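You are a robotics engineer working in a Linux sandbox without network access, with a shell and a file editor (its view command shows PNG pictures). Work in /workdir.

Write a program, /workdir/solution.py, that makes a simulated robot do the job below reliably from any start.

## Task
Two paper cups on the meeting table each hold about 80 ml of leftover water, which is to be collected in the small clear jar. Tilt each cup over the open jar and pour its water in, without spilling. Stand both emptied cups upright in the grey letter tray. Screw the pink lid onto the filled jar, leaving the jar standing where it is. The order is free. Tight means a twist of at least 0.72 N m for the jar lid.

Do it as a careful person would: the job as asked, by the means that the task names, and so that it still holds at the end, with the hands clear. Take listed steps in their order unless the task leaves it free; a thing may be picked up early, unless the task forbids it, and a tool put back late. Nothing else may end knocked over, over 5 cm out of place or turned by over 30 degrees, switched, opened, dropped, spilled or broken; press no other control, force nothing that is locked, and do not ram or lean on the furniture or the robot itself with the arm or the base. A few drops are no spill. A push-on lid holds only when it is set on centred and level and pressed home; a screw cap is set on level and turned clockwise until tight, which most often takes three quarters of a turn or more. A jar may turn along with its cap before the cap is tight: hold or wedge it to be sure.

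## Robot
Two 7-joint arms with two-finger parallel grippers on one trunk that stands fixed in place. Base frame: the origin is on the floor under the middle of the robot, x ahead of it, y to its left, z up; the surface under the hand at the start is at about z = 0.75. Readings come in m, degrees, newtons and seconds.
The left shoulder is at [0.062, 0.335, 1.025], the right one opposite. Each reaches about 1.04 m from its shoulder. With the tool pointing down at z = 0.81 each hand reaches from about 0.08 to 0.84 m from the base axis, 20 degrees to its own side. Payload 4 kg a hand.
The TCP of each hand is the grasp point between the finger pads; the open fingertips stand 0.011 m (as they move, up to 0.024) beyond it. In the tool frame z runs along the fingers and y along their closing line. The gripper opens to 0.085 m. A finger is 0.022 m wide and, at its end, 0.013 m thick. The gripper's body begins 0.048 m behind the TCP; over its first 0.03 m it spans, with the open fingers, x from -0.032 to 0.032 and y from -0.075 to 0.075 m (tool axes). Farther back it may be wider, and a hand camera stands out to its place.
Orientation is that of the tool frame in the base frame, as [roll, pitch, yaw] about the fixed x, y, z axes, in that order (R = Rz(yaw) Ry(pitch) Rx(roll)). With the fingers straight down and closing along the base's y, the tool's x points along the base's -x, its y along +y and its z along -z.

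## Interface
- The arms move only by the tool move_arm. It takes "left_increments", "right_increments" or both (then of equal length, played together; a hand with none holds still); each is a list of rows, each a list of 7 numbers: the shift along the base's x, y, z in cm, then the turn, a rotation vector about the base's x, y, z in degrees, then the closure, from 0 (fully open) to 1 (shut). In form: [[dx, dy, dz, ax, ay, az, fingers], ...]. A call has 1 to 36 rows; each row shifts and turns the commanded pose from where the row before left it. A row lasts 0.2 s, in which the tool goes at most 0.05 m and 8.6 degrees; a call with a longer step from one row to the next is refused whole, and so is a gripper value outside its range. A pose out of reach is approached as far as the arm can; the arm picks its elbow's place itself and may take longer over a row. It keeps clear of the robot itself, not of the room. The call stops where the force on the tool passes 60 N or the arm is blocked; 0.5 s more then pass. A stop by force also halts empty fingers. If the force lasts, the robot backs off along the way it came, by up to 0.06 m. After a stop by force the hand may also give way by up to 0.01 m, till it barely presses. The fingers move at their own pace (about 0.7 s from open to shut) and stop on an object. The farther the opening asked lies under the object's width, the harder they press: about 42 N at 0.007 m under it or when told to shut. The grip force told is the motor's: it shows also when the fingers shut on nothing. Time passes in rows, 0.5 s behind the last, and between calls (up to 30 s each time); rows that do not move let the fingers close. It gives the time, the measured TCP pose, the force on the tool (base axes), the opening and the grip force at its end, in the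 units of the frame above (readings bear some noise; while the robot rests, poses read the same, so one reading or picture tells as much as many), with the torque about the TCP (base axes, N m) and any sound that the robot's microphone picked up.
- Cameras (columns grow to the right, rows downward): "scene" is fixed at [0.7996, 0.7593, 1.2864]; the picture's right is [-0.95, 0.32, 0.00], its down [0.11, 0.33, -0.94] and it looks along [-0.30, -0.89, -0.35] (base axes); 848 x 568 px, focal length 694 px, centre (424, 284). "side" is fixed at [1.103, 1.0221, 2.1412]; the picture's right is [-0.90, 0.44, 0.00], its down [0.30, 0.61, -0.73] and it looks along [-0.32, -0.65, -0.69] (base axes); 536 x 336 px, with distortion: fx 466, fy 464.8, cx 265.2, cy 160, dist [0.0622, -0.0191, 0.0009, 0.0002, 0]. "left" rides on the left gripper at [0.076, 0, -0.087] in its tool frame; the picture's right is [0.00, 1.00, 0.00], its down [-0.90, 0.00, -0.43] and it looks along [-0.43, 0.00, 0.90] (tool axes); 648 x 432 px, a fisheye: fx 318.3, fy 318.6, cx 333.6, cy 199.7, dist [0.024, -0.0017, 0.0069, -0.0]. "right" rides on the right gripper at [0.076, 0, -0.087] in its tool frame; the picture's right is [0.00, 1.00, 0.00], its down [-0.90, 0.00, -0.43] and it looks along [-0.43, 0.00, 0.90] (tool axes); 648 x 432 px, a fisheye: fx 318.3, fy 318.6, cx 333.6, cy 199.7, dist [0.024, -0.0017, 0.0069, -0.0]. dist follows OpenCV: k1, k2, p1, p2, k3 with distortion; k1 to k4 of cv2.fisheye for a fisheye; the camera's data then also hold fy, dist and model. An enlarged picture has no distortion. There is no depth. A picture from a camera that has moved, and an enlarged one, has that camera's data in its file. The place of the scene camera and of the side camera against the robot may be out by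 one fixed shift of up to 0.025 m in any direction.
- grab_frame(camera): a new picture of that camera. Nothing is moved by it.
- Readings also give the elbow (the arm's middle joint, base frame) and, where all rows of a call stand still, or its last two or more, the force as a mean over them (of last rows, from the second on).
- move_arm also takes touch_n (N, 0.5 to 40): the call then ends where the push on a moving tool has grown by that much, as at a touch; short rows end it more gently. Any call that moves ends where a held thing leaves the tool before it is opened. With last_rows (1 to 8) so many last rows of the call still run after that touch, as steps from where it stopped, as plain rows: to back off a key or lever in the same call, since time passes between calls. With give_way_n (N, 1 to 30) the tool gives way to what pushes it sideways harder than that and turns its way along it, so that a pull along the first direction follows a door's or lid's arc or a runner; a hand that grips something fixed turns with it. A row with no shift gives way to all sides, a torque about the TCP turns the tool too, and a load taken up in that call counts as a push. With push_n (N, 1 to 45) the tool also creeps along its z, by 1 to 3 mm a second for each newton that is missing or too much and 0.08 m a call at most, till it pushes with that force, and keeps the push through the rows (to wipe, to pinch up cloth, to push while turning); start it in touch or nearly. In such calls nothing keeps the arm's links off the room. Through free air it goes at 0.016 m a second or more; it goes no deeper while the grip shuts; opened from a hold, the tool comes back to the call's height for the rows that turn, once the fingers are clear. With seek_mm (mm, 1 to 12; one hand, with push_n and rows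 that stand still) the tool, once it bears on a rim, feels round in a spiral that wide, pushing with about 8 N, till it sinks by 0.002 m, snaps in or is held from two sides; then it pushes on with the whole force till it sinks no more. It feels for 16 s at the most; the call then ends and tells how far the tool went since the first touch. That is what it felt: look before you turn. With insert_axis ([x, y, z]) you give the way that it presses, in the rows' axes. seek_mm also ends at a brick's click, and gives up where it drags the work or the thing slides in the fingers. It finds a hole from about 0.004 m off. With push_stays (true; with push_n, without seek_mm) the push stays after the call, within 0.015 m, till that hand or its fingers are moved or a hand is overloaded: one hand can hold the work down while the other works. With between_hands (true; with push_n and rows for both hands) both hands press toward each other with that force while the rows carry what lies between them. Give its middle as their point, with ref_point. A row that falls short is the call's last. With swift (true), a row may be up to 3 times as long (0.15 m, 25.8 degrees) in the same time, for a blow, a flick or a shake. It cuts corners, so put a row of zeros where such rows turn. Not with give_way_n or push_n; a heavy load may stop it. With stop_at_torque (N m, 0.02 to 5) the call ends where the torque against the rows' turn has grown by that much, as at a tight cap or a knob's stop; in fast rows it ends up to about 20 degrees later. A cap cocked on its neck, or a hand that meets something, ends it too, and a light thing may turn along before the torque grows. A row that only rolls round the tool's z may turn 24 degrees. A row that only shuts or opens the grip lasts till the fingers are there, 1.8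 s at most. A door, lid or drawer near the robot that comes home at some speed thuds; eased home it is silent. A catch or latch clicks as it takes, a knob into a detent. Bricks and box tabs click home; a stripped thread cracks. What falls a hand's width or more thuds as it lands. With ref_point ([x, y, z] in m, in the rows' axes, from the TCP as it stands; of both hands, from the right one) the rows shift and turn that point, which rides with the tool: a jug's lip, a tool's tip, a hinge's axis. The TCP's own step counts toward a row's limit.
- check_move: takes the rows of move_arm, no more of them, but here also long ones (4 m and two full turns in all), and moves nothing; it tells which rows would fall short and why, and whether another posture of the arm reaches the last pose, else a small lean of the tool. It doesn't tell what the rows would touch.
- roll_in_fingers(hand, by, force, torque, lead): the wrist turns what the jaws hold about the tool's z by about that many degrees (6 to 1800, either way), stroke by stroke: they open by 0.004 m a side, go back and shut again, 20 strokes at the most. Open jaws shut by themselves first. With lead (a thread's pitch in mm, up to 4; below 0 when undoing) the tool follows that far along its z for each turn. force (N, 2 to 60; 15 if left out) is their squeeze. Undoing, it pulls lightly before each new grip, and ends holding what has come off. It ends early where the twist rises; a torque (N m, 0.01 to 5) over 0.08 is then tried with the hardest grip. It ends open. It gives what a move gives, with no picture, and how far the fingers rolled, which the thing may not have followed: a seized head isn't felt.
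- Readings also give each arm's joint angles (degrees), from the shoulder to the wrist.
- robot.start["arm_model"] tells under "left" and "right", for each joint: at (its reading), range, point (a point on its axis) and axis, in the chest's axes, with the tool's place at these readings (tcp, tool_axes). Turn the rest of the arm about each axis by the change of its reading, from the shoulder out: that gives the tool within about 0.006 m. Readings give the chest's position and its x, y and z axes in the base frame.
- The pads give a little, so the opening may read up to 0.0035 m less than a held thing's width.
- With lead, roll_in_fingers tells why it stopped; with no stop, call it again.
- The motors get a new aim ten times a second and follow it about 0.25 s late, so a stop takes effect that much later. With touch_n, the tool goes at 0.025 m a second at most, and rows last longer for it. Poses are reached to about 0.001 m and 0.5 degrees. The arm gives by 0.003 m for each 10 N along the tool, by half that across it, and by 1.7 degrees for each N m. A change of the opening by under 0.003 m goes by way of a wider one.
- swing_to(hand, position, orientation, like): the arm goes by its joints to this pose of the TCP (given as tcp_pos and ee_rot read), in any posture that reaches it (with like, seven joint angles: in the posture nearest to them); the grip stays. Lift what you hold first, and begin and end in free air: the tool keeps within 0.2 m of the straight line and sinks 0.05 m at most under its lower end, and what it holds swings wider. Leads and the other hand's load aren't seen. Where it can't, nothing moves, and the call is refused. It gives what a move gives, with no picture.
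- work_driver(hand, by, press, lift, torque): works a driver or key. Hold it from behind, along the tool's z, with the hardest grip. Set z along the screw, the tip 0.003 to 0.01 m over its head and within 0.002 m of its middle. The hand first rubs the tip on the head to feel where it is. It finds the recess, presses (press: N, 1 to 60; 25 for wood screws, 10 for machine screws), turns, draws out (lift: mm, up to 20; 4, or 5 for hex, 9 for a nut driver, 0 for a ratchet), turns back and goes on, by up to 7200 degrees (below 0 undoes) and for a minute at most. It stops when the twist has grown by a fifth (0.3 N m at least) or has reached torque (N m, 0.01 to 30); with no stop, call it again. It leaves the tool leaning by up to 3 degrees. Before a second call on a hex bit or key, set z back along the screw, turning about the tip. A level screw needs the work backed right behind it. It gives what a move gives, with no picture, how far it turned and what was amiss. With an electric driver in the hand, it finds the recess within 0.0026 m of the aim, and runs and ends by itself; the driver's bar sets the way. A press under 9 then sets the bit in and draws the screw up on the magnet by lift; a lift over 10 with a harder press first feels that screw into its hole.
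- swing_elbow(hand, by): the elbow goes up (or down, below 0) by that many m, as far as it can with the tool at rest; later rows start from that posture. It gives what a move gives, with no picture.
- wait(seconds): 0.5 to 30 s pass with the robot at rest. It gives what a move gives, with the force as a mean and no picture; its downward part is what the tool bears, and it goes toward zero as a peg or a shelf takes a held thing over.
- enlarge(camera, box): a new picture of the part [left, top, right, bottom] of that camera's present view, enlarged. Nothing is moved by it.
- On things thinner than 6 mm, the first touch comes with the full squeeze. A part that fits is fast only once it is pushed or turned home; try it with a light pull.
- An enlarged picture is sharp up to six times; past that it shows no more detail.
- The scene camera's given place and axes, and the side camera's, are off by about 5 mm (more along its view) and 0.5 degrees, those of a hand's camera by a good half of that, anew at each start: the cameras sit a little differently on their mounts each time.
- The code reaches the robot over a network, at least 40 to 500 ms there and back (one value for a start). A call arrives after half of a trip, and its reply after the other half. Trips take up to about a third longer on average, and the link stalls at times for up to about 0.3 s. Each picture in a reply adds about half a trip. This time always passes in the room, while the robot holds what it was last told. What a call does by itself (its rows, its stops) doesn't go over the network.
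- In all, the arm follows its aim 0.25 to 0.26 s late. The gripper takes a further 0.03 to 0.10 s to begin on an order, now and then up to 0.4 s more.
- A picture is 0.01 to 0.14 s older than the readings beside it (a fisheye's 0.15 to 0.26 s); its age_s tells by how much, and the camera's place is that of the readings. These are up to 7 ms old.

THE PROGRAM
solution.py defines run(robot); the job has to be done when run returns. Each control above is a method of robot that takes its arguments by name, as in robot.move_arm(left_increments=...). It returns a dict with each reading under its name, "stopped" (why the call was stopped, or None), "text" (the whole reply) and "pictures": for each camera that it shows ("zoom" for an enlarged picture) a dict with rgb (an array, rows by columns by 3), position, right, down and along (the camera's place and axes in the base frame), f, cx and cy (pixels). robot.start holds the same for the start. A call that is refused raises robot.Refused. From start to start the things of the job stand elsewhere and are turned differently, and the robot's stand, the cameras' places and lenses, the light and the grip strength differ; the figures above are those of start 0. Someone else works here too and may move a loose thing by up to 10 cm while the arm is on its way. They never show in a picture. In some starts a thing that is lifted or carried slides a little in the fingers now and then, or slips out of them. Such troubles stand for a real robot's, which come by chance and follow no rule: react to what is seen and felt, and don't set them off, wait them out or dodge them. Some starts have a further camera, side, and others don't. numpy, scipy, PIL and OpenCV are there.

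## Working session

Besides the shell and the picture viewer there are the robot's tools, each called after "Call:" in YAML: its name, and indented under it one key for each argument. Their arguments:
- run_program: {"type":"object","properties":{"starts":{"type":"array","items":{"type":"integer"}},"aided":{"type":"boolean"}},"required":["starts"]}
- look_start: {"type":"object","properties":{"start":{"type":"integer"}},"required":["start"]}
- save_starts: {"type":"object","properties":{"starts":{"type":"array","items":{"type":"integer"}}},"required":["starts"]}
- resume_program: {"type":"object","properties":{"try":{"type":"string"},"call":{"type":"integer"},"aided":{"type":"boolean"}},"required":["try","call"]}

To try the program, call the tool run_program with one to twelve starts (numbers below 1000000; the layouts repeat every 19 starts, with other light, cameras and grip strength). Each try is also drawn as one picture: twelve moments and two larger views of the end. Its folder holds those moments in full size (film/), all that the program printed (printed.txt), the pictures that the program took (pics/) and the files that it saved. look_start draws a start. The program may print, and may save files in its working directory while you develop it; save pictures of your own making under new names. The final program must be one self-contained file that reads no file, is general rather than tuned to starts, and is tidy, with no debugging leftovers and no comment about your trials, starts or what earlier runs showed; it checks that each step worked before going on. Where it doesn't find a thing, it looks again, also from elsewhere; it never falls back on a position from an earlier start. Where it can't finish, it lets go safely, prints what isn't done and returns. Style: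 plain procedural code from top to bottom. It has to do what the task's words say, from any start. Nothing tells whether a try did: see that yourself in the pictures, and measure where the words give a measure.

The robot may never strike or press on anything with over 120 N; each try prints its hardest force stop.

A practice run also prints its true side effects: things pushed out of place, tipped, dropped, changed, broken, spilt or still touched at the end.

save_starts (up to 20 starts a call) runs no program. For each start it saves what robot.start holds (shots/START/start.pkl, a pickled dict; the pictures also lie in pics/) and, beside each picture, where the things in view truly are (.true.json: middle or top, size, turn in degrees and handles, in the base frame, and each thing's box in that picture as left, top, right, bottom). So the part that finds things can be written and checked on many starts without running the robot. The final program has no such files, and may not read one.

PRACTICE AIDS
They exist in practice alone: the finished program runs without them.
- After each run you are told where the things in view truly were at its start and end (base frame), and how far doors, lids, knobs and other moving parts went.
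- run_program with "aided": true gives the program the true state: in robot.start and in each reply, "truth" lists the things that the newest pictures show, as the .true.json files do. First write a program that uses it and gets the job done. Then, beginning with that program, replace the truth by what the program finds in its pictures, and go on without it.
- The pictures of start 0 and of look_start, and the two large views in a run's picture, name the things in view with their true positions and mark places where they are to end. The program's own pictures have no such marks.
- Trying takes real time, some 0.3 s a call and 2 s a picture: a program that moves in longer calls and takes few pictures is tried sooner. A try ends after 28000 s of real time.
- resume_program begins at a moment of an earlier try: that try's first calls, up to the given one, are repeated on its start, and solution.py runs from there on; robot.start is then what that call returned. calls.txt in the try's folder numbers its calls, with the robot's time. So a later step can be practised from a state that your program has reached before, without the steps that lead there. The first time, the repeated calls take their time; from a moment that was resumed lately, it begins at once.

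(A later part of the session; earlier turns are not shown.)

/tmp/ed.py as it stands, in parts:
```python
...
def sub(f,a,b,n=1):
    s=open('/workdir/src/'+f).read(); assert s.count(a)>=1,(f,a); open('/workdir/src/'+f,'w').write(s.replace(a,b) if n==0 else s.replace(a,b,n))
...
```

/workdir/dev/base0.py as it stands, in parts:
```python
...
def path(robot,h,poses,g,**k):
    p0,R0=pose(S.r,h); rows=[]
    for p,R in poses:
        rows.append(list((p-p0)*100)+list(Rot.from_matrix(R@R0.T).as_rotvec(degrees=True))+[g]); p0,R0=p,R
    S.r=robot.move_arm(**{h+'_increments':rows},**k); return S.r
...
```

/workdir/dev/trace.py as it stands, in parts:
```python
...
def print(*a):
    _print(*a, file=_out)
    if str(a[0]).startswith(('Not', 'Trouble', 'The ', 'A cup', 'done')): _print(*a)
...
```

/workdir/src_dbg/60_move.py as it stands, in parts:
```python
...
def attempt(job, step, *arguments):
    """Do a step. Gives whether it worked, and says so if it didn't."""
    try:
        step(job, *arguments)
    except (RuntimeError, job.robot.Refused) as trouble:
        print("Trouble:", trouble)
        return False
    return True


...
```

Call:
run_program:
  starts: [144,145,146,147,148,149,150,151,152,153,154,155]

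```text
start 144: the program ran to its end; ended at 431 s after 196 calls; force stops 0; side effects: none; picture: runs/023_start144/film.png
truly, at the start (base frame, m): paper cup middle [0.675, 0.185, 0.806], turned 55.0 degrees; plastic jar middle [0.65, -0.176, 0.796], turned -91.0 degrees; letter tray top [1.034, 0.148, 0.754], turned 69.0 degrees; paper cup middle [0.787, -0.311, 0.806], turned 137.0 degrees; jar lid middle [0.62, -0.05, 0.757], turned -90.0 degrees
truly, at the end (base frame, m): paper cup middle [0.964, 0.227, 0.81], turned 80.0 degrees; plastic jar middle [0.65, -0.176, 0.796], turned -91.0 degrees; letter tray top [1.031, 0.146, 0.754], turned 69.0 degrees; paper cup middle [0.901, 0.121, 0.81], turned 130.0 degrees
truly, parts that move: cable box lid turns from 0 (shut) to 105 (open) degrees: -0 at the start, -0 to -0 on the way, -0 at the end
A cup is poured out: it got 0.86 N lighter.
A cup is poured out: it got 0.97 N lighter.
The lid is tight: it took a twist of 1.14 N m after 267 degrees.
The job is done.

start 145: the program ran to its end; ended at 439 s after 189 calls; force stops 0; side effects: none; picture: runs/023_start145/film.png
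truly, at the start (base frame, m): paper cup middle [0.747, 0.293, 0.806], turned 41.0 degrees; plastic jar middle [0.674, 0.0, 0.796], turned -156.0 degrees; letter tray top [0.985, -0.072, 0.754], turned -107.0 degrees; paper cup middle [0.774, -0.319, 0.806], turned -36.0 degrees; jar lid middle [0.57, -0.1, 0.757], turned -90.0 degrees
truly, at the end (base frame, m): paper cup middle [1.024, -0.092, 0.81], turned 2.0 degrees; plastic jar middle [0.674, 0.001, 0.796], turned -156.0 degrees; letter tray top [0.985, -0.072, 0.754], turned -107.0 degrees; paper cup middle [0.926, -0.019, 0.81], turned -50.0 degrees
truly, parts that move: cable box lid turns from 0 (shut) to 105 (open) degrees: -0 at the start, -0 to -0 on the way, -0 at the end
A cup is poured out: it got 0.79 N lighter.
A cup is poured out: it got 0.78 N lighter.
The lid is tight: it took a twist of 1.16 N m after 267 degrees.
The job is done.

start 146: the program ran to its end; ended at 434 s after 197 calls; force stops 0; side effects: none; picture: runs/023_start146/film.png
truly, at the start (base frame, m): paper cup middle [0.605, 0.272, 0.806], turned -143.0 degrees; plastic jar middle [0.763, 0.092, 0.796], turned 32.0 degrees; letter tray top [0.912, -0.177, 0.754], turned 78.0 degrees; paper cup middle [0.789, -0.401, 0.806], turned 98.0 degrees; jar lid middle [0.62, -0.05, 0.757], turned -90.0 degrees
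truly, at the end (base frame, m): paper cup middle [1.003, -0.189, 0.81], turned 160.0 degrees; plastic jar middle [0.761, 0.093, 0.796], turned 27.0 degrees; letter tray top [0.912, -0.177, 0.754], turned 78.0 degrees; paper cup middle [0.876, -0.138, 0.81], turned 123.0 degrees
truly, parts that move: cable box lid turns from 0 (shut) to 105 (open) degrees: -0 at the start, -0 to -0 on the way, -0 at the end
A cup is poured out: it got 0.88 N lighter.
A cup is poured out: it got 0.78 N lighter.
The lid is tight: it took a twist of 1.12 N m after 272 degrees.
The job is done.

start 147: the program ran to its end; ended at 443 s after 200 calls; force stops 0; side effects: none; picture: runs/023_start147/film.png
truly, at the start (base frame, m): paper cup middle [0.684, 0.421, 0.806], turned 45.0 degrees; plastic jar middle [0.782, -0.081, 0.796], turned -163.0 degrees; letter tray top [0.972, 0.029, 0.754], turned -179.0 degrees; paper cup middle [0.615, -0.402, 0.806], turned -34.0 degrees; jar lid middle [0.62, -0.05, 0.757], turned -90.0 degrees
truly, at the end (base frame, m): paper cup middle [1.004, 0.129, 0.81], turned -16.0 degrees; plastic jar middle [0.782, -0.08, 0.796], turned -163.0 degrees; letter tray top [0.972, 0.029, 0.754], turned -179.0 degrees; paper cup middle [0.978, 0.001, 0.81], turned 12.0 degrees
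truly, parts that move: cable box lid turns from 0 (shut) to 105 (open) degrees: -0 at the start, -0 to -0 on the way, -0 at the end; side chair seat turns from 0 (shut) to 360 (open) degrees: -0 at the start, -0 to -0 on the way, -0 at the end
A cup is poured out: it got 0.90 N lighter.
A cup is poured out: it got 0.96 N lighter.
The lid is tight: it took a twist of 1.14 N m after 266 degrees.
The job is done.

start 148: the program ran to its end; ended at 502 s after 238 calls; force stops 0; side effects: none; picture: runs/023_start148/film.png
truly, at the start (base frame, m): paper cup middle [0.262, 0.533, 0.806], turned -123.0 degrees; plastic jar middle [0.543, 0.362, 0.796], turned -60.0 degrees; letter tray top [0.585, 0.866, 0.754], turned -162.0 degrees; paper cup middle [0.81, 0.326, 0.806], turned -16.0 degrees; jar lid middle [0.438, 0.438, 0.757], turned -45.0 degrees
truly, at the end (base frame, m): paper cup middle [0.649, 0.831, 0.81], turned 174.0 degrees; plastic jar middle [0.543, 0.363, 0.796], turned -61.0 degrees; letter tray top [0.585, 0.866, 0.754], turned -162.0 degrees; paper cup middle [0.589, 0.955, 0.81], turned 30.0 degrees; jar lid middle [0.543, 0.363, 0.839], turned -160.0 degrees
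truly, parts that move: cable box lid turns from 0 (shut) to 105 (open) degrees: -0 at the start, -0 to -0 on the way, -0 at the end; white pen button slides from 0 (shut) to 5 (open) mm: -0 at the start, -0 to -0 on the way, -0 at the end
A cup is poured out: it got 0.63 N lighter.
A cup is poured out: it got 0.91 N lighter.
The lid is tight: it took a twist of 1.11 N m after 267 degrees.
The job is done.

start 149: the program ran to its end; ended at 506 s after 207 calls; force stops 0; side effects: none; picture: runs/023_start149/film.png
truly, at the start (base frame, m): paper cup middle [0.378, 0.82, 0.806], turned -28.0 degrees; plastic jar middle [0.512, 0.324, 0.796], turned -26.0 degrees; letter tray top [0.611, 0.583, 0.754], turned 51.0 degrees; paper cup middle [0.835, 0.329, 0.806], turned 91.0 degrees
truly, at the end (base frame, m): paper cup middle [0.59, 0.641, 0.81], turned -44.0 degrees; plastic jar middle [0.513, 0.322, 0.796], turned -38.0 degrees; letter tray top [0.611, 0.583, 0.754], turned 51.0 degrees; paper cup middle [0.714, 0.54, 0.81], turned 45.0 degrees; jar lid middle [0.513, 0.322, 0.839], turned -179.0 degrees
truly, parts that move: cable box lid turns from 0 (shut) to 105 (open) degrees: -0 at the start, -0 to -0 on the way, -0 at the end
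A cup is poured out: it got 0.75 N lighter.
A cup is poured out: it got 1.00 N lighter.
The lid is tight: it took a twist of 1.22 N m after 283 degrees.
The job is done.

start 150: the program ran to its end; ended at 424 s after 204 calls; force stops 0; side effects: none; picture: runs/023_start150/film.png
truly, at the start (base frame, m): paper cup middle [0.35, 0.214, 0.806], turned -73.0 degrees; plastic jar middle [0.522, -0.273, 0.796], turned -8.0 degrees; letter tray top [0.976, -0.093, 0.754], turned -145.0 degrees; paper cup middle [0.468, -0.391, 0.806], turned -110.0 degrees; jar lid middle [0.42, -0.15, 0.757], turned -90.0 degrees
truly, at the end (base frame, m): paper cup middle [1.011, -0.161, 0.81], turned 179.0 degrees; plastic jar middle [0.521, -0.272, 0.796], turned -6.0 degrees; letter tray top [0.976, -0.093, 0.754], turned -145.0 degrees; paper cup middle [0.942, -0.029, 0.81], turned -113.0 degrees; jar lid middle [0.521, -0.272, 0.839], turned 146.0 degrees
truly, parts that move: cable box lid turns from 0 (shut) to 105 (open) degrees: -0 at the start, -0 to -0 on the way, -0 at the end
A cup is poured out: it got 0.58 N lighter.
A cup is poured out: it got 0.75 N lighter.
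The lid is tight: it took a twist of 1.15 N m after 266 degrees.
The job is done.

start 151: the program ran to its end; ended at 452 s after 196 calls; force stops 0; side effects: none; picture: runs/023_start151/film.png
truly, at the start (base frame, m): paper cup middle [0.384, 0.012, 0.806], turned 64.0 degrees; plastic jar middle [0.503, 0.018, 0.796], turned 93.0 degrees; letter tray top [0.834, 0.028, 0.754], turned 114.0 degrees; paper cup middle [0.591, -0.41, 0.806], turned -60.0 degrees; jar lid middle [0.42, -0.15, 0.757], turned -90.0 degrees
truly, at the end (base frame, m): paper cup middle [0.913, 0.077, 0.81], turned -11.0 degrees; plastic jar middle [0.504, 0.019, 0.796], turned 92.0 degrees; letter tray top [0.834, 0.028, 0.754], turned 114.0 degrees; paper cup middle [0.806, -0.019, 0.81], turned -37.0 degrees
truly, parts that move: cable box lid turns from 0 (shut) to 105 (open) degrees: -0 at the start, -0 to -0 on the way, -0 at the end
A cup is poured out: it got 0.96 N lighter.
A cup is poured out: it got 0.87 N lighter.
The lid is tight: it took a twist of 1.12 N m after 267 degrees.
The job is done.

start 152: the program ran to its end; ended at 412 s after 196 calls; force stops 0; side effects: none; picture: runs/023_start152/film.png
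truly, at the start (base frame, m): paper cup middle [0.311, 0.008, 0.806], turned 15.0 degrees; plastic jar middle [0.496, 0.013, 0.796], turned 171.0 degrees; letter tray top [0.865, -0.218, 0.754], turned 168.0 degrees; paper cup middle [0.407, -0.276, 0.806], turned -12.0 degrees; jar lid middle [0.32, -0.15, 0.757], turned -90.0 degrees
truly, at the end (base frame, m): paper cup middle [0.895, -0.142, 0.81], turned 94.0 degrees; plastic jar middle [0.497, 0.014, 0.796], turned 170.0 degrees; letter tray top [0.865, -0.218, 0.754], turned 168.0 degrees; paper cup middle [0.884, -0.275, 0.81], turned -59.0 degrees
truly, parts that move: cable box lid turns from 0 (shut) to 105 (open) degrees: -0 at the start, -0 to -0 on the way, -0 at the end
A cup is poured out: it got 0.89 N lighter.
A cup is poured out: it got 0.62 N lighter.
The lid is tight: it took a twist of 1.13 N m after 267 degrees.
The job is done.

start 153: the program ran to its end; ended at 428 s after 195 calls; force stops 0; side effects: none; picture: runs/023_start153/film.png
truly, at the start (base frame, m): paper cup middle [0.669, 0.31, 0.806], turned -21.0 degrees; plastic jar middle [0.695, 0.09, 0.796], turned 178.0 degrees; letter tray top [0.983, 0.031, 0.754], turned 105.0 degrees; paper cup middle [0.631, -0.433, 0.806], turned 147.0 degrees; jar lid middle [0.57, -0.1, 0.757], turned -90.0 degrees
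truly, at the end (base frame, m): paper cup middle [1.015, -0.014, 0.81], turned -40.0 degrees; plastic jar middle [0.695, 0.089, 0.796], turned 177.0 degrees; letter tray top [0.983, 0.031, 0.754], turned 105.0 degrees; paper cup middle [0.913, 0.041, 0.81], turned 171.0 degrees
truly, parts that move: cable box lid turns from 0 (shut) to 105 (open) degrees: -0 at the start, -0 to -0 on the way, -0 at the end; red pen button slides from 0 (shut) to 5 (open) mm: -0 at the start, -0 to -0 on the way, -0 at the end
A cup is poured out: it got 0.58 N lighter.
A cup is poured out: it got 0.88 N lighter.
The lid is tight: it took a twist of 1.12 N m after 266 degrees.
The job is done.

start 154: the program ran to its end; ended at 412 s after 199 calls; force stops 0; side effects: none; picture: runs/023_start154/film.png
truly, at the start (base frame, m): paper cup middle [0.601, 0.062, 0.806], turned 145.0 degrees; plastic jar middle [0.416, -0.281, 0.796], turned -103.0 degrees; letter tray top [0.961, -0.074, 0.754], turned -35.0 degrees; paper cup middle [0.575, -0.418, 0.806], turned -75.0 degrees; jar lid middle [0.42, -0.15, 0.757], turned -90.0 degrees
truly, at the end (base frame, m): paper cup middle [0.947, -0.153, 0.81], turned 171.0 degrees; plastic jar middle [0.415, -0.279, 0.796], turned -105.0 degrees; letter tray top [0.961, -0.074, 0.754], turned -35.0 degrees; paper cup middle [0.987, -0.02, 0.81], turned -92.0 degrees; jar lid middle [0.415, -0.279, 0.839], turned 121.0 degrees
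truly, parts that move: cable box lid turns from 0 (shut) to 105 (open) degrees: -0 at the start, -0 to -0 on the way, -0 at the end
A cup is poured out: it got 0.80 N lighter.
A cup is poured out: it got 0.75 N lighter.
The lid is tight: it took a twist of 1.10 N m after 272 degrees.
The job is done.

start 155: the program ran to its end; ended at 415 s after 201 calls; force stops 0; side effects: none; picture: runs/023_start155/film.png
truly, at the start (base frame, m): paper cup middle [0.534, 0.296, 0.806], turned -99.0 degrees; plastic jar middle [0.383, -0.262, 0.796], turned -107.0 degrees; letter tray top [0.972, -0.045, 0.754], turned -103.0 degrees; paper cup middle [0.577, -0.435, 0.806], turned -71.0 degrees; jar lid middle [0.42, -0.15, 0.757], turned -90.0 degrees
truly, at the end (base frame, m): paper cup middle [0.883, -0.012, 0.81], turned -124.0 degrees; plastic jar middle [0.383, -0.26, 0.796], turned -113.0 degrees; letter tray top [0.972, -0.045, 0.754], turned -103.0 degrees; paper cup middle [0.985, -0.078, 0.81], turned -24.0 degrees; jar lid middle [0.383, -0.26, 0.839], turned 132.0 degrees
truly, parts that move: cable box lid turns from 0 (shut) to 105 (open) degrees: -0 at the start, -0 to -0 on the way, -0 at the end
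A cup is poured out: it got 0.97 N lighter.
A cup is poured out: it got 0.82 N lighter.
The lid is tight: it took a twist of 1.09 N m after 272 degrees.
The job is done.
```

```bash
cd /workdir && python dev/summ.py runs/023* | cut -c1-210
```

```text
023_start144 elbow 1.0897 q3567 [ 56. 144. 104. 150.] w 0.86 0.97 ahead 1..10 up -2..8 lean 9..13 fit 0.55 F 2.9..5.4 lid ['[ -1.4  -0.4 -22.9]']  []
      swing refused it found no way there; nothing moved [0.91 0.13 0.97] [ 29.  68.  -0.  36.  11.  15. -12.]
023_start145 elbow 1.0418 q3567 [ 74. 145. 108. 150.] w 0.79 0.78 ahead 0..2 up -2..0 lean 13..13 fit 0.57 F 4.5..6.3 lid ['[ -1.8  -0.4 -23.1]']  []
023_start146 elbow 1.1146 q3567 [ 39. 145. 103.  96.] w 0.88 0.78 ahead 2..6 up -3..0 lean 9..14 fit 0.43 F 3.0..4.8 lid ['[  0.2  -0.1 -22.9]']  []
023_start147 elbow 1.0402 q3567 [ 56. 145. 104.  96.] w 0.9 0.96 ahead 1..9 up -3..4 lean 7..13 fit 0.53 F 3.4..5.2 lid ['[  0.5  -0.1 -23.3]']  []
023_start148 elbow 1.074 q3567 [ 71. 165. 103. 148.] w 0.63 0.91 ahead -0..9 up -3..8 lean 6..13 fit 0.51 F 2.5..5.5 lid ['[ -1.8   0.7 -24.7]']  []
023_start149 elbow 1.088 q3567 [ 76. 152. 103. 148.] w 0.75 1.0 ahead 2..5 up -5..-1 lean 11..13 fit 0.59 F 4.3..5.7 lid ['[ -1.6   0.6 -23.1]']  []
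023_start150 elbow 1.0516 q3567 [ 73. 145. 103. 170.] w 0.58 0.75 ahead 3..6 up -3..4 lean 11..13 fit 0.49 F 3.8..5.7 lid ['[ -1.5  -0.7 -22.7]']  []
      swing refused it found no way there; nothing moved [ 1.02 -0.16  0.97] [ 13.  70.  -0.  30.  29.  19. -32.]
023_start151 elbow 1.1238 q3567 [ 65. 145. 104. 150.] w 0.96 0.87 ahead 2..3 up -2..-0 lean 12..13 fit 0.48 F 3.9..5.2 lid ['[ -1.6   0.5 -22.4]']  []
023_start152 elbow 1.0866 q3567 [ 65. 156. 103. 148.] w 0.89 0.62 ahead 1..5 up -3..0 lean 10..13 fit 0.61 F 3.6..5.7 lid ['[ -0.2   0.4 -21.6]']  []
023_start153 elbow 1.0364 q3567 [ 61. 145. 104. 112.] w 0.58 0.88 ahead 1..3 up -3..-2 lean 13..13 fit 0.57 F 4.1..5.2 lid ['[  0.1  -0.2 -22.4]']  []
023_start154 elbow 1.0574 q3567 [ 85. 144. 104. 150.] w 0.8 0.75 ahead -0..1 up -2..0 lean 12..13 fit 0.51 F 4.5..5.8 lid ['[ -1.4  -0.7 -22.9]']  []
023_start155 elbow 1.0143 q3567 [ 89. 145. 103. 151.] w 0.97 0.82 ahead 0..6 up -3..7 lean 11..13 fit 0.48 F 3.3..5.9 lid ['[ -0.2  -0.  -22.5]']  []
```

View /workdir/runs/023_start144/film.png

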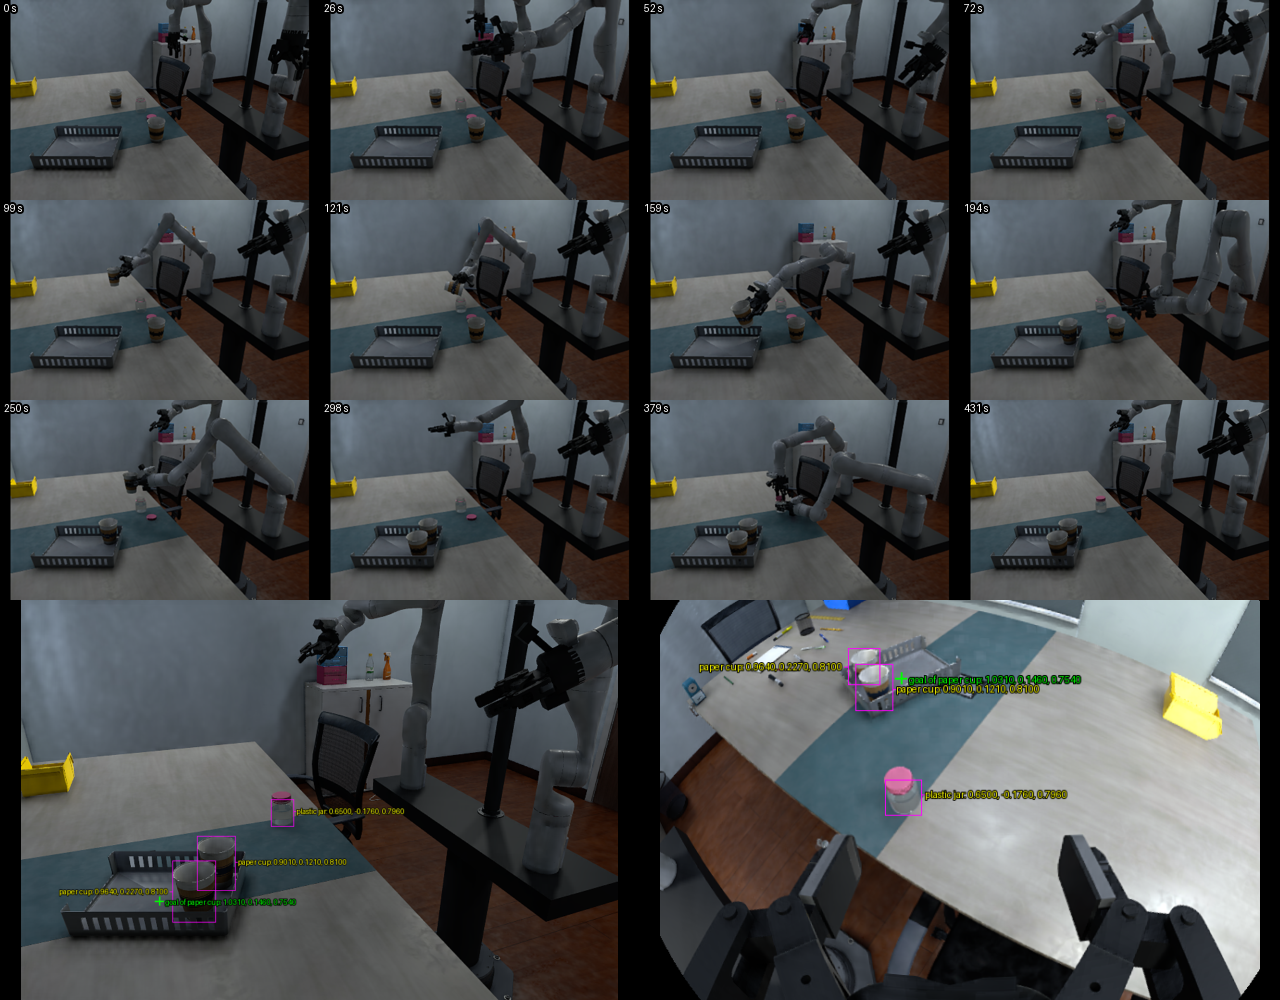

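Call:
run_program:
  starts: [156,157,158,159,160,161,162,163,164,165,166,167]

```text
start 156: the program ran to its end; ended at 464 s after 193 calls; force stops 0; side effects: none; picture: runs/024_start156/film.png
truly, at the start (base frame, m): paper cup middle [0.548, 0.105, 0.806], turned -105.0 degrees; plastic jar middle [0.59, -0.093, 0.796], turned -48.0 degrees; letter tray top [0.997, -0.143, 0.754], turned -10.0 degrees; paper cup middle [0.371, -0.459, 0.806], turned -163.0 degrees; jar lid middle [0.37, -0.2, 0.757], turned -90.0 degrees
truly, at the end (base frame, m): paper cup middle [0.993, -0.225, 0.81], turned -99.0 degrees; plastic jar middle [0.59, -0.092, 0.796], turned -48.0 degrees; letter tray top [0.997, -0.143, 0.754], turned -10.0 degrees; paper cup middle [0.97, -0.047, 0.81], turned -112.0 degrees
truly, parts that move: cable box lid turns from 0 (shut) to 105 (open) degrees: -0 at the start, -0 to -0 on the way, -0 at the end
A cup is poured out: it got 0.91 N lighter.
A cup is poured out: it got 0.69 N lighter.
The lid is tight: it took a twist of 1.10 N m after 267 degrees.
The job is done.

start 157: the program ran to its end; ended at 462 s after 196 calls; force stops 0; side effects: none; picture: runs/024_start157/film.png
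truly, at the start (base frame, m): paper cup middle [0.887, 0.24, 0.806], turned -132.0 degrees; plastic jar middle [0.801, -0.172, 0.796], turned 102.0 degrees; letter tray top [1.084, -0.12, 0.754], turned -74.0 degrees; paper cup middle [0.695, -0.345, 0.806], turned -6.0 degrees
truly, at the end (base frame, m): paper cup middle [0.962, -0.082, 0.81], turned -151.0 degrees; plastic jar middle [0.8, -0.176, 0.796], turned 100.0 degrees; letter tray top [1.084, -0.119, 0.754], turned -75.0 degrees; paper cup middle [1.045, -0.179, 0.81], turned 49.0 degrees
truly, parts that move: cable box lid turns from 0 (shut) to 105 (open) degrees: -0 at the start, -0 to -0 on the way, -0 at the end; white pen button slides from 0 (shut) to 5 (open) mm: -0 at the start, -0 to -0 on the way, -0 at the end
A cup is poured out: it got 0.57 N lighter.
A cup is poured out: it got 1.04 N lighter.
The lid is tight: it took a twist of 1.07 N m after 266 degrees.
The job is done.

start 158: the program ran to its end; ended at 459 s after 198 calls; force stops 0; side effects: none; picture: runs/024_start158/film.png
truly, at the start (base frame, m): paper cup middle [0.732, 0.199, 0.806], turned -143.0 degrees; plastic jar middle [0.556, 0.047, 0.796], turned 161.0 degrees; letter tray top [1.012, -0.191, 0.754], turned -73.0 degrees; paper cup middle [0.644, -0.409, 0.806], turned -161.0 degrees
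truly, at the end (base frame, m): paper cup middle [1.052, -0.19, 0.81], turned -145.0 degrees; plastic jar middle [0.555, 0.05, 0.796], turned 146.0 degrees; letter tray top [1.012, -0.191, 0.754], turned -73.0 degrees; paper cup middle [0.942, -0.205, 0.81], turned -94.0 degrees
truly, parts that move: cable box lid turns from 0 (shut) to 105 (open) degrees: -0 at the start, -0 to -0 on the way, -0 at the end
A cup is poured out: it got 0.73 N lighter.
A cup is poured out: it got 0.57 N lighter.
The lid is tight: it took a twist of 1.09 N m after 283 degrees.
The job is done.

start 159: the program ran to its end; ended at 418 s after 192 calls; force stops 0; side effects: none; picture: runs/024_start159/film.png
truly, at the start (base frame, m): paper cup middle [0.546, 0.25, 0.806], turned 20.0 degrees; plastic jar middle [0.524, -0.166, 0.796], turned -159.0 degrees; letter tray top [0.821, 0.094, 0.754], turned -147.0 degrees; paper cup middle [0.506, -0.325, 0.806], turned 51.0 degrees; jar lid middle [0.42, -0.15, 0.757], turned -90.0 degrees
truly, at the end (base frame, m): paper cup middle [0.804, 0.178, 0.81], turned 24.0 degrees; plastic jar middle [0.523, -0.165, 0.796], turned -160.0 degrees; letter tray top [0.821, 0.094, 0.754], turned -147.0 degrees; paper cup middle [0.89, 0.048, 0.81], turned 59.0 degrees
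truly, parts that move: cable box lid turns from 0 (shut) to 105 (open) degrees: -0 at the start, -0 to -0 on the way, -0 at the end; white pen button slides from 0 (shut) to 5 (open) mm: -0 at the start, -0 to -0 on the way, -0 at the end
A cup is poured out: it got 1.03 N lighter.
A cup is poured out: it got 0.84 N lighter.
The lid is tight: it took a twist of 1.09 N m after 267 degrees.
The job is done.

start 160: the program ran to its end; ended at 505 s after 201 calls; force stops 0; side effects: none; picture: runs/024_start160/film.png
truly, at the start (base frame, m): paper cup middle [0.604, 0.142, 0.806], turned -137.0 degrees; plastic jar middle [0.466, -0.259, 0.796], turned -59.0 degrees; letter tray top [0.907, -0.326, 0.754], turned -146.0 degrees; paper cup middle [0.411, -0.474, 0.806], turned -165.0 degrees; jar lid middle [0.37, -0.2, 0.757], turned -90.0 degrees
truly, at the end (base frame, m): paper cup middle [0.996, -0.385, 0.81], turned -153.0 degrees; plastic jar middle [0.464, -0.253, 0.796], turned -72.0 degrees; letter tray top [0.907, -0.326, 0.754], turned -146.0 degrees; paper cup middle [0.867, -0.243, 0.81], turned -148.0 degrees; jar lid middle [0.464, -0.253, 0.839], turned 147.0 degrees
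truly, parts that move: cable box lid turns from 0 (shut) to 105 (open) degrees: -0 at the start, -0 to -0 on the way, -0 at the end
A cup is poured out: it got 0.88 N lighter.
A cup is poured out: it got 0.96 N lighter.
The lid is tight: it took a twist of 1.08 N m after 278 degrees.
The job is done.

start 161: the program ran to its end; ended at 422 s after 196 calls; force stops 0; side effects: none; picture: runs/024_start161/film.png
truly, at the start (base frame, m): paper cup middle [0.625, 0.376, 0.806], turned -168.0 degrees; plastic jar middle [0.67, 0.054, 0.796], turned -9.0 degrees; letter tray top [0.987, -0.087, 0.754], turned -78.0 degrees; paper cup middle [0.657, -0.313, 0.806], turned -122.0 degrees
truly, at the end (base frame, m): paper cup middle [1.023, -0.067, 0.81], turned 155.0 degrees; plastic jar middle [0.671, 0.052, 0.796], turned -13.0 degrees; letter tray top [0.987, -0.087, 0.754], turned -78.0 degrees; paper cup middle [0.901, -0.116, 0.81], turned -92.0 degrees
truly, parts that move: cable box lid turns from 0 (shut) to 105 (open) degrees: -0 at the start, -0 to -0 on the way, -0 at the end
A cup is poured out: it got 0.63 N lighter.
A cup is poured out: it got 0.92 N lighter.
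The lid is tight: it took a twist of 1.17 N m after 272 degrees.
The job is done.

start 162: the program ran to its end; ended at 479 s after 197 calls; force stops 0; side effects: none; picture: runs/024_start162/film.png
truly, at the start (base frame, m): paper cup middle [0.619, 0.263, 0.806], turned 141.0 degrees; plastic jar middle [0.619, -0.099, 0.796], turned 0.0 degrees; letter tray top [0.855, -0.271, 0.754], turned -109.0 degrees; paper cup middle [0.558, -0.457, 0.806], turned 162.0 degrees; jar lid middle [0.42, -0.15, 0.757], turned -90.0 degrees
truly, at the end (base frame, m): paper cup middle [0.919, -0.321, 0.81], turned 118.0 degrees; plastic jar middle [0.617, -0.098, 0.796], turned 1.0 degrees; letter tray top [0.855, -0.271, 0.754], turned -109.0 degrees; paper cup middle [0.77, -0.228, 0.81], turned -153.0 degrees
truly, parts that move: cable box lid turns from 0 (shut) to 105 (open) degrees: -0 at the start, -0 to -0 on the way, -0 at the end
A cup is poured out: it got 0.76 N lighter.
A cup is poured out: it got 0.67 N lighter.
The lid is tight: it took a twist of 1.35 N m after 287 degrees.
The job is done.

start 163: the program ran to its end; ended at 463 s after 201 calls; force stops 0; side effects: none; picture: runs/024_start163/film.png
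truly, at the start (base frame, m): paper cup middle [0.675, 0.185, 0.806], turned 55.0 degrees; plastic jar middle [0.65, -0.176, 0.796], turned -91.0 degrees; letter tray top [1.034, 0.148, 0.754], turned 69.0 degrees; paper cup middle [0.787, -0.311, 0.806], turned 137.0 degrees; jar lid middle [0.62, -0.05, 0.757], turned -90.0 degrees
truly, at the end (base frame, m): paper cup middle [0.972, 0.227, 0.81], turned 77.0 degrees; plastic jar middle [0.649, -0.173, 0.796], turned -91.0 degrees; letter tray top [1.031, 0.148, 0.754], turned 68.0 degrees; paper cup middle [0.908, 0.131, 0.81], turned 131.0 degrees
truly, parts that move: cable box lid turns from 0 (shut) to 105 (open) degrees: -0 at the start, -0 to -0 on the way, -0 at the end
A cup is poured out: it got 0.87 N lighter.
A cup is poured out: it got 0.82 N lighter.
The lid is tight: it took a twist of 1.24 N m after 268 degrees.
The job is done.

start 164: the program ran to its end; ended at 429 s after 191 calls; force stops 0; side effects: none; picture: runs/024_start164/film.png
truly, at the start (base frame, m): paper cup middle [0.747, 0.293, 0.806], turned 41.0 degrees; plastic jar middle [0.674, 0.0, 0.796], turned -156.0 degrees; letter tray top [0.985, -0.072, 0.754], turned -107.0 degrees; paper cup middle [0.774, -0.319, 0.806], turned -36.0 degrees; jar lid middle [0.57, -0.1, 0.757], turned -90.0 degrees
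truly, at the end (base frame, m): paper cup middle [1.023, -0.093, 0.81], turned 2.0 degrees; plastic jar middle [0.674, 0.0, 0.796], turned -157.0 degrees; letter tray top [0.985, -0.072, 0.754], turned -107.0 degrees; paper cup middle [0.929, -0.019, 0.81], turned -51.0 degrees
truly, parts that move: cable box lid turns from 0 (shut) to 105 (open) degrees: -0 at the start, -0 to -0 on the way, -0 at the end
A cup is poured out: it got 0.71 N lighter.
A cup is poured out: it got 0.74 N lighter.
The lid is tight: it took a twist of 1.06 N m after 266 degrees.
The job is done.

start 165: the program ran to its end; ended at 498 s after 233 calls; force stops 0; side effects: none; picture: runs/024_start165/film.png
truly, at the start (base frame, m): paper cup middle [0.605, 0.272, 0.806], turned -143.0 degrees; plastic jar middle [0.763, 0.092, 0.796], turned 32.0 degrees; letter tray top [0.912, -0.177, 0.754], turned 78.0 degrees; paper cup middle [0.789, -0.401, 0.806], turned 98.0 degrees; jar lid middle [0.62, -0.05, 0.757], turned -90.0 degrees
truly, at the end (base frame, m): paper cup middle [0.827, -0.086, 0.81], turned -173.0 degrees; plastic jar middle [0.761, 0.093, 0.796], turned 29.0 degrees; letter tray top [0.912, -0.177, 0.754], turned 78.0 degrees; paper cup middle [1.005, -0.204, 0.81], turned 87.0 degrees
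truly, parts that move: cable box lid turns from 0 (shut) to 105 (open) degrees: -0 at the start, -0 to -0 on the way, -0 at the end
Trouble: the cup has slid in the fingers
A cup is poured out: it got 0.99 N lighter.
A cup is poured out: it got 1.02 N lighter.
The lid is tight: it took a twist of 1.21 N m after 272 degrees.
The job is done.

start 166: the program ran to its end; ended at 511 s after 200 calls; force stops 0; side effects: none; picture: runs/024_start166/film.png
truly, at the start (base frame, m): paper cup middle [0.684, 0.421, 0.806], turned 45.0 degrees; plastic jar middle [0.782, -0.081, 0.796], turned -163.0 degrees; letter tray top [0.972, 0.029, 0.754], turned -179.0 degrees; paper cup middle [0.615, -0.402, 0.806], turned -34.0 degrees
truly, at the end (base frame, m): paper cup middle [0.962, 0.014, 0.81], turned -33.0 degrees; plastic jar middle [0.778, -0.08, 0.796], turned -172.0 degrees; letter tray top [0.972, 0.029, 0.754], turned -179.0 degrees; paper cup middle [1.029, 0.128, 0.81], turned 12.0 degrees
truly, parts that move: cable box lid turns from 0 (shut) to 105 (open) degrees: -0 at the start, -0 to -0 on the way, -0 at the end; side chair seat turns from 0 (shut) to 360 (open) degrees: -0 at the start, -0 to -0 on the way, -0 at the end
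A cup is poured out: it got 0.58 N lighter.
A cup is poured out: it got 0.84 N lighter.
The lid is tight: it took a twist of 1.06 N m after 281 degrees.
The job is done.

start 167: the program ran to its end; ended at 532 s after 226 calls; force stops 0; side effects: none; picture: runs/024_start167/film.png
truly, at the start (base frame, m): paper cup middle [0.262, 0.533, 0.806], turned -123.0 degrees; plastic jar middle [0.543, 0.362, 0.796], turned -60.0 degrees; letter tray top [0.585, 0.866, 0.754], turned -162.0 degrees; paper cup middle [0.81, 0.326, 0.806], turned -16.0 degrees; jar lid middle [0.438, 0.438, 0.757], turned -45.0 degrees
truly, at the end (base frame, m): paper cup middle [0.631, 0.825, 0.81], turned 166.0 degrees; plastic jar middle [0.543, 0.362, 0.796], turned -61.0 degrees; letter tray top [0.585, 0.866, 0.754], turned -162.0 degrees; paper cup middle [0.588, 0.953, 0.81], turned 31.0 degrees; jar lid middle [0.543, 0.362, 0.839], turned -162.0 degrees
truly, parts that move: cable box lid turns from 0 (shut) to 105 (open) degrees: -0 at the start, -0 to -0 on the way, -0 at the end
A cup is poured out: it got 0.70 N lighter.
A cup is poured out: it got 0.71 N lighter.
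The lid is tight: it took a twist of 1.12 N m after 266 degrees.
The job is done.
```

```bash
cd /workdir && python dev/summ.py runs/024* | cut -c1-200 | grep -v "swing refused"; grep -n "plan\|STOP\|tray" runs/024_start163/trace.txt | grep -v as_pl | cut -c1-60,100-200 | head -20; for s in 023_start144 024_start163; do python - <<E
import re
for l in open('runs/$s/moves.txt'):
    m=re.match(r'(\S+) (\w+) (\d+) rows (\[.*?\]) elbow .* F (\[.*?\]) (\S+) (\S+) (.*)',l)
    p=eval(m[4])
    if p[0]>.8 and p[2]<.92 and p[1]>0: print(m[1],m[2],m[3],m[4],m[5],m[6],m[7],m[8][:50])
E
done
```

```text
024_start156 elbow 1.0549 q3567 [ 64. 145. 103. 151.] w 0.91 0.69 ahead 0..3 up -3..-1 lean 12..13 fit 0.57 F 5.4..8.0 lid ['[ -0.9   0.3 -20.1]']  []
024_start157 elbow 1.0389 q3567 [ 47. 145. 104.  96.] w 0.57 1.04 ahead 0..1 up -2..-0 lean 13..13 fit 0.56 F 4.3..6.0 lid ['[ -0.8  -0.4 -25.4]']  []
024_start158 elbow 1.0376 q3567 [ 56. 144. 103. 149.] w 0.73 0.57 ahead 1..11 up -8..11 lean 5..13 fit 0.52 F 2.4..5.1 lid ['[ -0.7  -0.3 -22.9]']  []
024_start159 elbow 1.1389 q3567 [ 69. 145. 104. 149.] w 1.03 0.84 ahead 2..3 up -5..-2 lean 13..13 fit 0.54 F 4.0..8.2 lid ['[ -0.3  -0.1 -22.7]']  []
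024_start160 elbow 1.0586 q3567 [ 82. 145. 104. 151.] w 0.88 0.96 ahead 1..3 up -8..-2 lean 13..13 fit 0.52 F 4.4..5.8 lid ['[ -1.2  -0.6 -23.5]']  []
024_start161 elbow 1.0419 q3567 [ 50. 145. 104. 123.] w 0.63 0.92 ahead -0..1 up -2..1 lean 13..13 fit 0.55 F 4.3..5.4 lid ['[ -0.7   0.3 -23.5]']  []
024_start162 elbow 1.1134 q3567 [ 52. 145. 103. 150.] w 0.76 0.67 ahead 0..3 up -3..-1 lean 12..13 fit 0.57 F 4.7..7.2 lid ['[ -0.3  -0.1 -22.3]']  []
024_start163 elbow 1.0897 q3567 [ 55. 145. 104. 150.] w 0.87 0.82 ahead 1..2 up -2..1 lean 13..13 fit 0.53 F 3.6..5.4 lid ['[ -2.2  -0.6 -22.8]']  []
024_start164 elbow 1.0438 q3567 [ 73. 145. 108. 150.] w 0.71 0.74 ahead 1..2 up -2..0 lean 13..13 fit 0.56 F 3.4..5.7 lid ['[ -1.6  -0.4 -21.7]']  []
      397.0r right hand out of reach, row 3 (row 3: joint 4 at its end ; short by 0.011 m and 0.0 degrees)']
024_start165 elbow 1.0998 q3567 [ 37. 145. 104.  96.] w 0.99 1.02 ahead 1..7 up -32..-1 lean 6..13 fit 0.43 F 3.6..7.7 lid ['[  0.7   0.3 -24.2]']  []
      Trouble: the cup has slid in the fingers
024_start166 elbow 1.0582 q3567 [ 48. 145. 103.  96.] w 0.58 0.84 ahead 1..2 up -3..-0 lean 13..13 fit 0.60 F 4.4..5.2 lid ['[ -0.    0.1 -23.7]']  []
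024_start167 elbow 1.0746 q3567 [ 69. 152. 103. 148.] w 0.7 0.71 ahead 2..2 up -2..-1 lean 12..13 fit 0.58 F 4.9..5.8 lid ['[ -0.4  -0.1 -22.9]']  []
5:search tray [ 1.041  0.153 68.7  ] 0.58
7:found [('jar', array([ 0.653, -0.169])), ('cup', array([ 00.2  ])), ('tray', array([ 1.041,  0.153, 68.7  ])), ('lid', array([ 0.624, -0.043]))] [0.10065688 0.
8:tray True [ 1.0361  0.1507 68.7   ]
9:86.5 plan right [ 0.79 -0.31  0.81 32.26 14.    0.  ] effo
13:103.8 plan right [   0.68   -0.18    0.91   51.73   13.06
22:159.3 plan right [ 0.84  0.1   0.97 26.5  21.09  0.  ] ef
26:172.2 STOP right stopped in row 10 (right hand): the forc asked; the [ 0.91   0.131  0.82  26.653 21.077  0.   ] [-0.1, 0.8, 0.7]
28:200.7 plan left [  0.68   0.2    0.81 -54.37  14.     0. 
30:203.6 plan left [  0.67   0.19   0.81 -55.69  14.     0. 
34:224.7 plan left [  0.68  -0.16   0.91 -52.94  12.56 111.9
42:275.5 plan left [  0.91   0.27   0.97 -34.71  20.67   0. 
46:288.3 STOP left stopped in row 7 (left hand): the force oked; the c [  0.97    0.228   0.826 -34.545  20.706   0.   ] [-0.3, -0.9, -0.6]
48:319.9 plan right [ 0.62 -0.05  0.77 51.25 90.    0.  ] ef
51:343.9 plan left [  0.65  -0.17   0.8  -64.99   6.     0. 
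54:378.4 STOP right stopped in row 11 (right hand): the forc asked; the [  0.648  -0.175   0.864 165.     90.      0.   ] [0.1, -0.2, 0.7]
57:415.2 STOP right stopped in row 19 (right hand): the torqded pose is [  0.649  -0.178   0.849 -88.295  90.      0.   ] [0.8, 0.0, 0.3]
159.1 right 5 [0.9136, 0.1283, 0.9111] [0.2, 0.5, -0.3] 0.0688 3.4 []
164.5 right 20 [0.9135, 0.1279, 0.8253] [0.0, 1.1, 0.8] 0.0688 3.5 []
167.9 right 31 [0.9132, 0.1279, 0.8152] [-0.5, 1.2, 1.1] 0.0688 3.6 ["stopped in row 10 (right hand): the force on the
169.5 right 3 [0.9132, 0.1278, 0.8157] [1.9, 0.0, 1.7] 0.0852 0.0 []
171.1 right 4 [0.914, 0.1275, 0.8217] [-0.3, -0.5, -0.3] 0.0852 0.0 []
174.4 right 13 [0.8463, 0.0946, 0.8583] [-0.3, -0.1, -0.5] 0.0852 0.0 []
270.4 left 21 [0.9721, 0.2236, 0.8301] [-0.4, 0.8, -0.4] 0.0699 2.9 []
274.2 left 30 [0.9724, 0.2237, 0.8201] [-0.2, -0.1, 1.1] 0.0699 3.8 ["stopped in row 11 (left hand): the force on the 
275.8 left 3 [0.9723, 0.2234, 0.8201] [0.5, 0.2, -0.1] 0.0854 0.2 []
277.1 left 3 [0.9719, 0.2237, 0.8233] [0.3, 0.8, 0.6] 0.0854 0.0 []
280.5 left 13 [0.9042, 0.2533, 0.8581] [0.3, 0.2, 0.7] 0.0854 0.1 []
163.3 right 5 [0.9104, 0.1311, 0.9163] [0.2, -0.3, -0.1] 0.0698 3.9 []
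168.8 right 20 [0.9101, 0.1308, 0.8296] [-0.8, -0.4, -0.8] 0.0698 3.6 []
172.2 right 31 [0.91, 0.1312, 0.8205] [-0.1, 0.8, 0.7] 0.0698 4.2 ["stopped in row 10 (right hand): the force on the
174.6 right 3 [0.9093, 0.1311, 0.8211] [0.5, -0.8, 1.7] 0.0853 0.1 []
176.1 right 3 [0.9091, 0.1312, 0.8222] [1.1, 0.2, 0.2] 0.0853 0.0 []
179.5 right 13 [0.8432, 0.0968, 0.8575] [0.4, -0.8, 1.4] 0.0853 0.0 []
279.8 left 5 [0.9701, 0.2278, 0.919] [0.0, 0.6, 0.0] 0.0705 4.9 []
285.3 left 20 [0.9706, 0.2275, 0.8308] [0.2, 0.8, -0.1] 0.0705 4.8 []
288.3 left 31 [0.9703, 0.2278, 0.8261] [-0.3, -0.9, -0.6] 0.0705 5.8 ["stopped in row 7 (left hand): the force on the t
289.9 left 3 [0.9704, 0.2279, 0.8263] [-0.5, -0.1, 0.2] 0.0853 0.1 []
291.5 left 4 [0.9711, 0.2289, 0.8225] [-0.3, -0.5, 0.8] 0.0853 0.1 []
295.1 left 13 [0.9082, 0.2709, 0.8568] [-0.2, -0.2, 0.4] 0.0853 0.1 []
```

```bash
cd /workdir && cp -r src src_v5 && python - <<'E'
import sys,re; sys.path[:0]=['dev']
from ed import *
sub('60_move.py','except (RuntimeError, job.robot.Refused) as trouble:','except Exception as trouble:')
E
grep -n '.\{121,\}' src/*.py
```

```text
src/20_pics.py:13:    return dict(picture, light=light, rough=rough, pink=np.minimum(red, 2 * blue), tan=np.minimum(red - blue, -3 * blue),
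src/40_find.py:57:    values = [sample(cv2.dilate(cv2.blur(view[feature], (2, 2)), kernel), project(view, at(spots, height))) for view in views]
src/50_plan.py:24:    """The joint angles for a pose with the elbow up. A nearly straight wrist bends the way that is nearer to the present."""
src/50_plan.py:34:    """Middles and radii of balls that fill the fingers, the hand with its fittings, the wrist and a load round the TCP."""
src/50_plan.py:39:    single = [[0, 0, -0.078, 0.032], [0, 0, -0.12, 0.04], [0, 0, -0.18, 0.046], [0, 0, -0.245, 0.046], [0, 0, -0.31, 0.06],
src/50_plan.py:211:    rooms = [np.minimum(clear_of(balls, spot, spot, CUP_RIM, CUP_HEIGHT).min(1), length(places[possible] - spot) - 2 * CUP_RIM)
src/50_plan.py:233:    grip = poses(at(job.lid.at, grip_height(pitch) + floor_height(job, job.lid.at)), azimuths(hand, job.lid.at, 120), pitch)
src/50_plan.py:257:    """The hand, and its pitch, that can both pick the lid up and make long strokes while the other one holds the jar."""
src/60_move.py:22:    return np.array(job.now[hand + "_tcp_pos"]), Rotation.from_euler("xyz", job.now[hand + "_ee_rot"], degrees=True).as_matrix()
src/60_move.py:90:                                     orientation=Rotation.from_matrix(frames(pose)).as_euler("xyz", degrees=True).tolist())
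src/60_move.py:104:    """Poses round the shoulder, so many degrees apart. Between flat and steep ones the wrist straightens high in front."""
src/60_move.py:112:    wrist = SHOULDER[hand] + np.linspace(*length(wrists), count)[:, None] * heading(np.linspace(*bearing(wrists), count))
src/60_move.py:118:    """Go up, over all things and down to a pose. The way over goes by the joints, since rows let the elbow sink in turns."""
src/70_look.py:67:        place, fit = find_tray([view], thing.at[:2] + square(0.12, 0.02), thing.at[2] + np.arange(-30, 31, 10), thing.at)
src/70_look.py:84:    gone = [thing for thing in things if not (track(job, thing, own) or track(job, thing, other)) and among(thing, targets)]
src/80_cups.py:141:        plans, efforts, spots = tray_plans(job, hand, cup, hold) if near is None else table_plans(job, hand, cup, hold, near)
src/85_lid.py:83:    """With the fingers loosely round the lid on the jar, see how it lies and grip it so. Gives its lower edge's middle."""
src/85_lid.py:115:    """Turn the seated lid clockwise, stroke by stroke, and from the first resistance on in small steps, until it is tight."""
src/85_lid.py:166:            travel(job, hand, poses(at(job.jar.at, LID_SEATED + grip_height(pitch) + 0.004), turns[0], pitch), LID_TRAVEL)
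```

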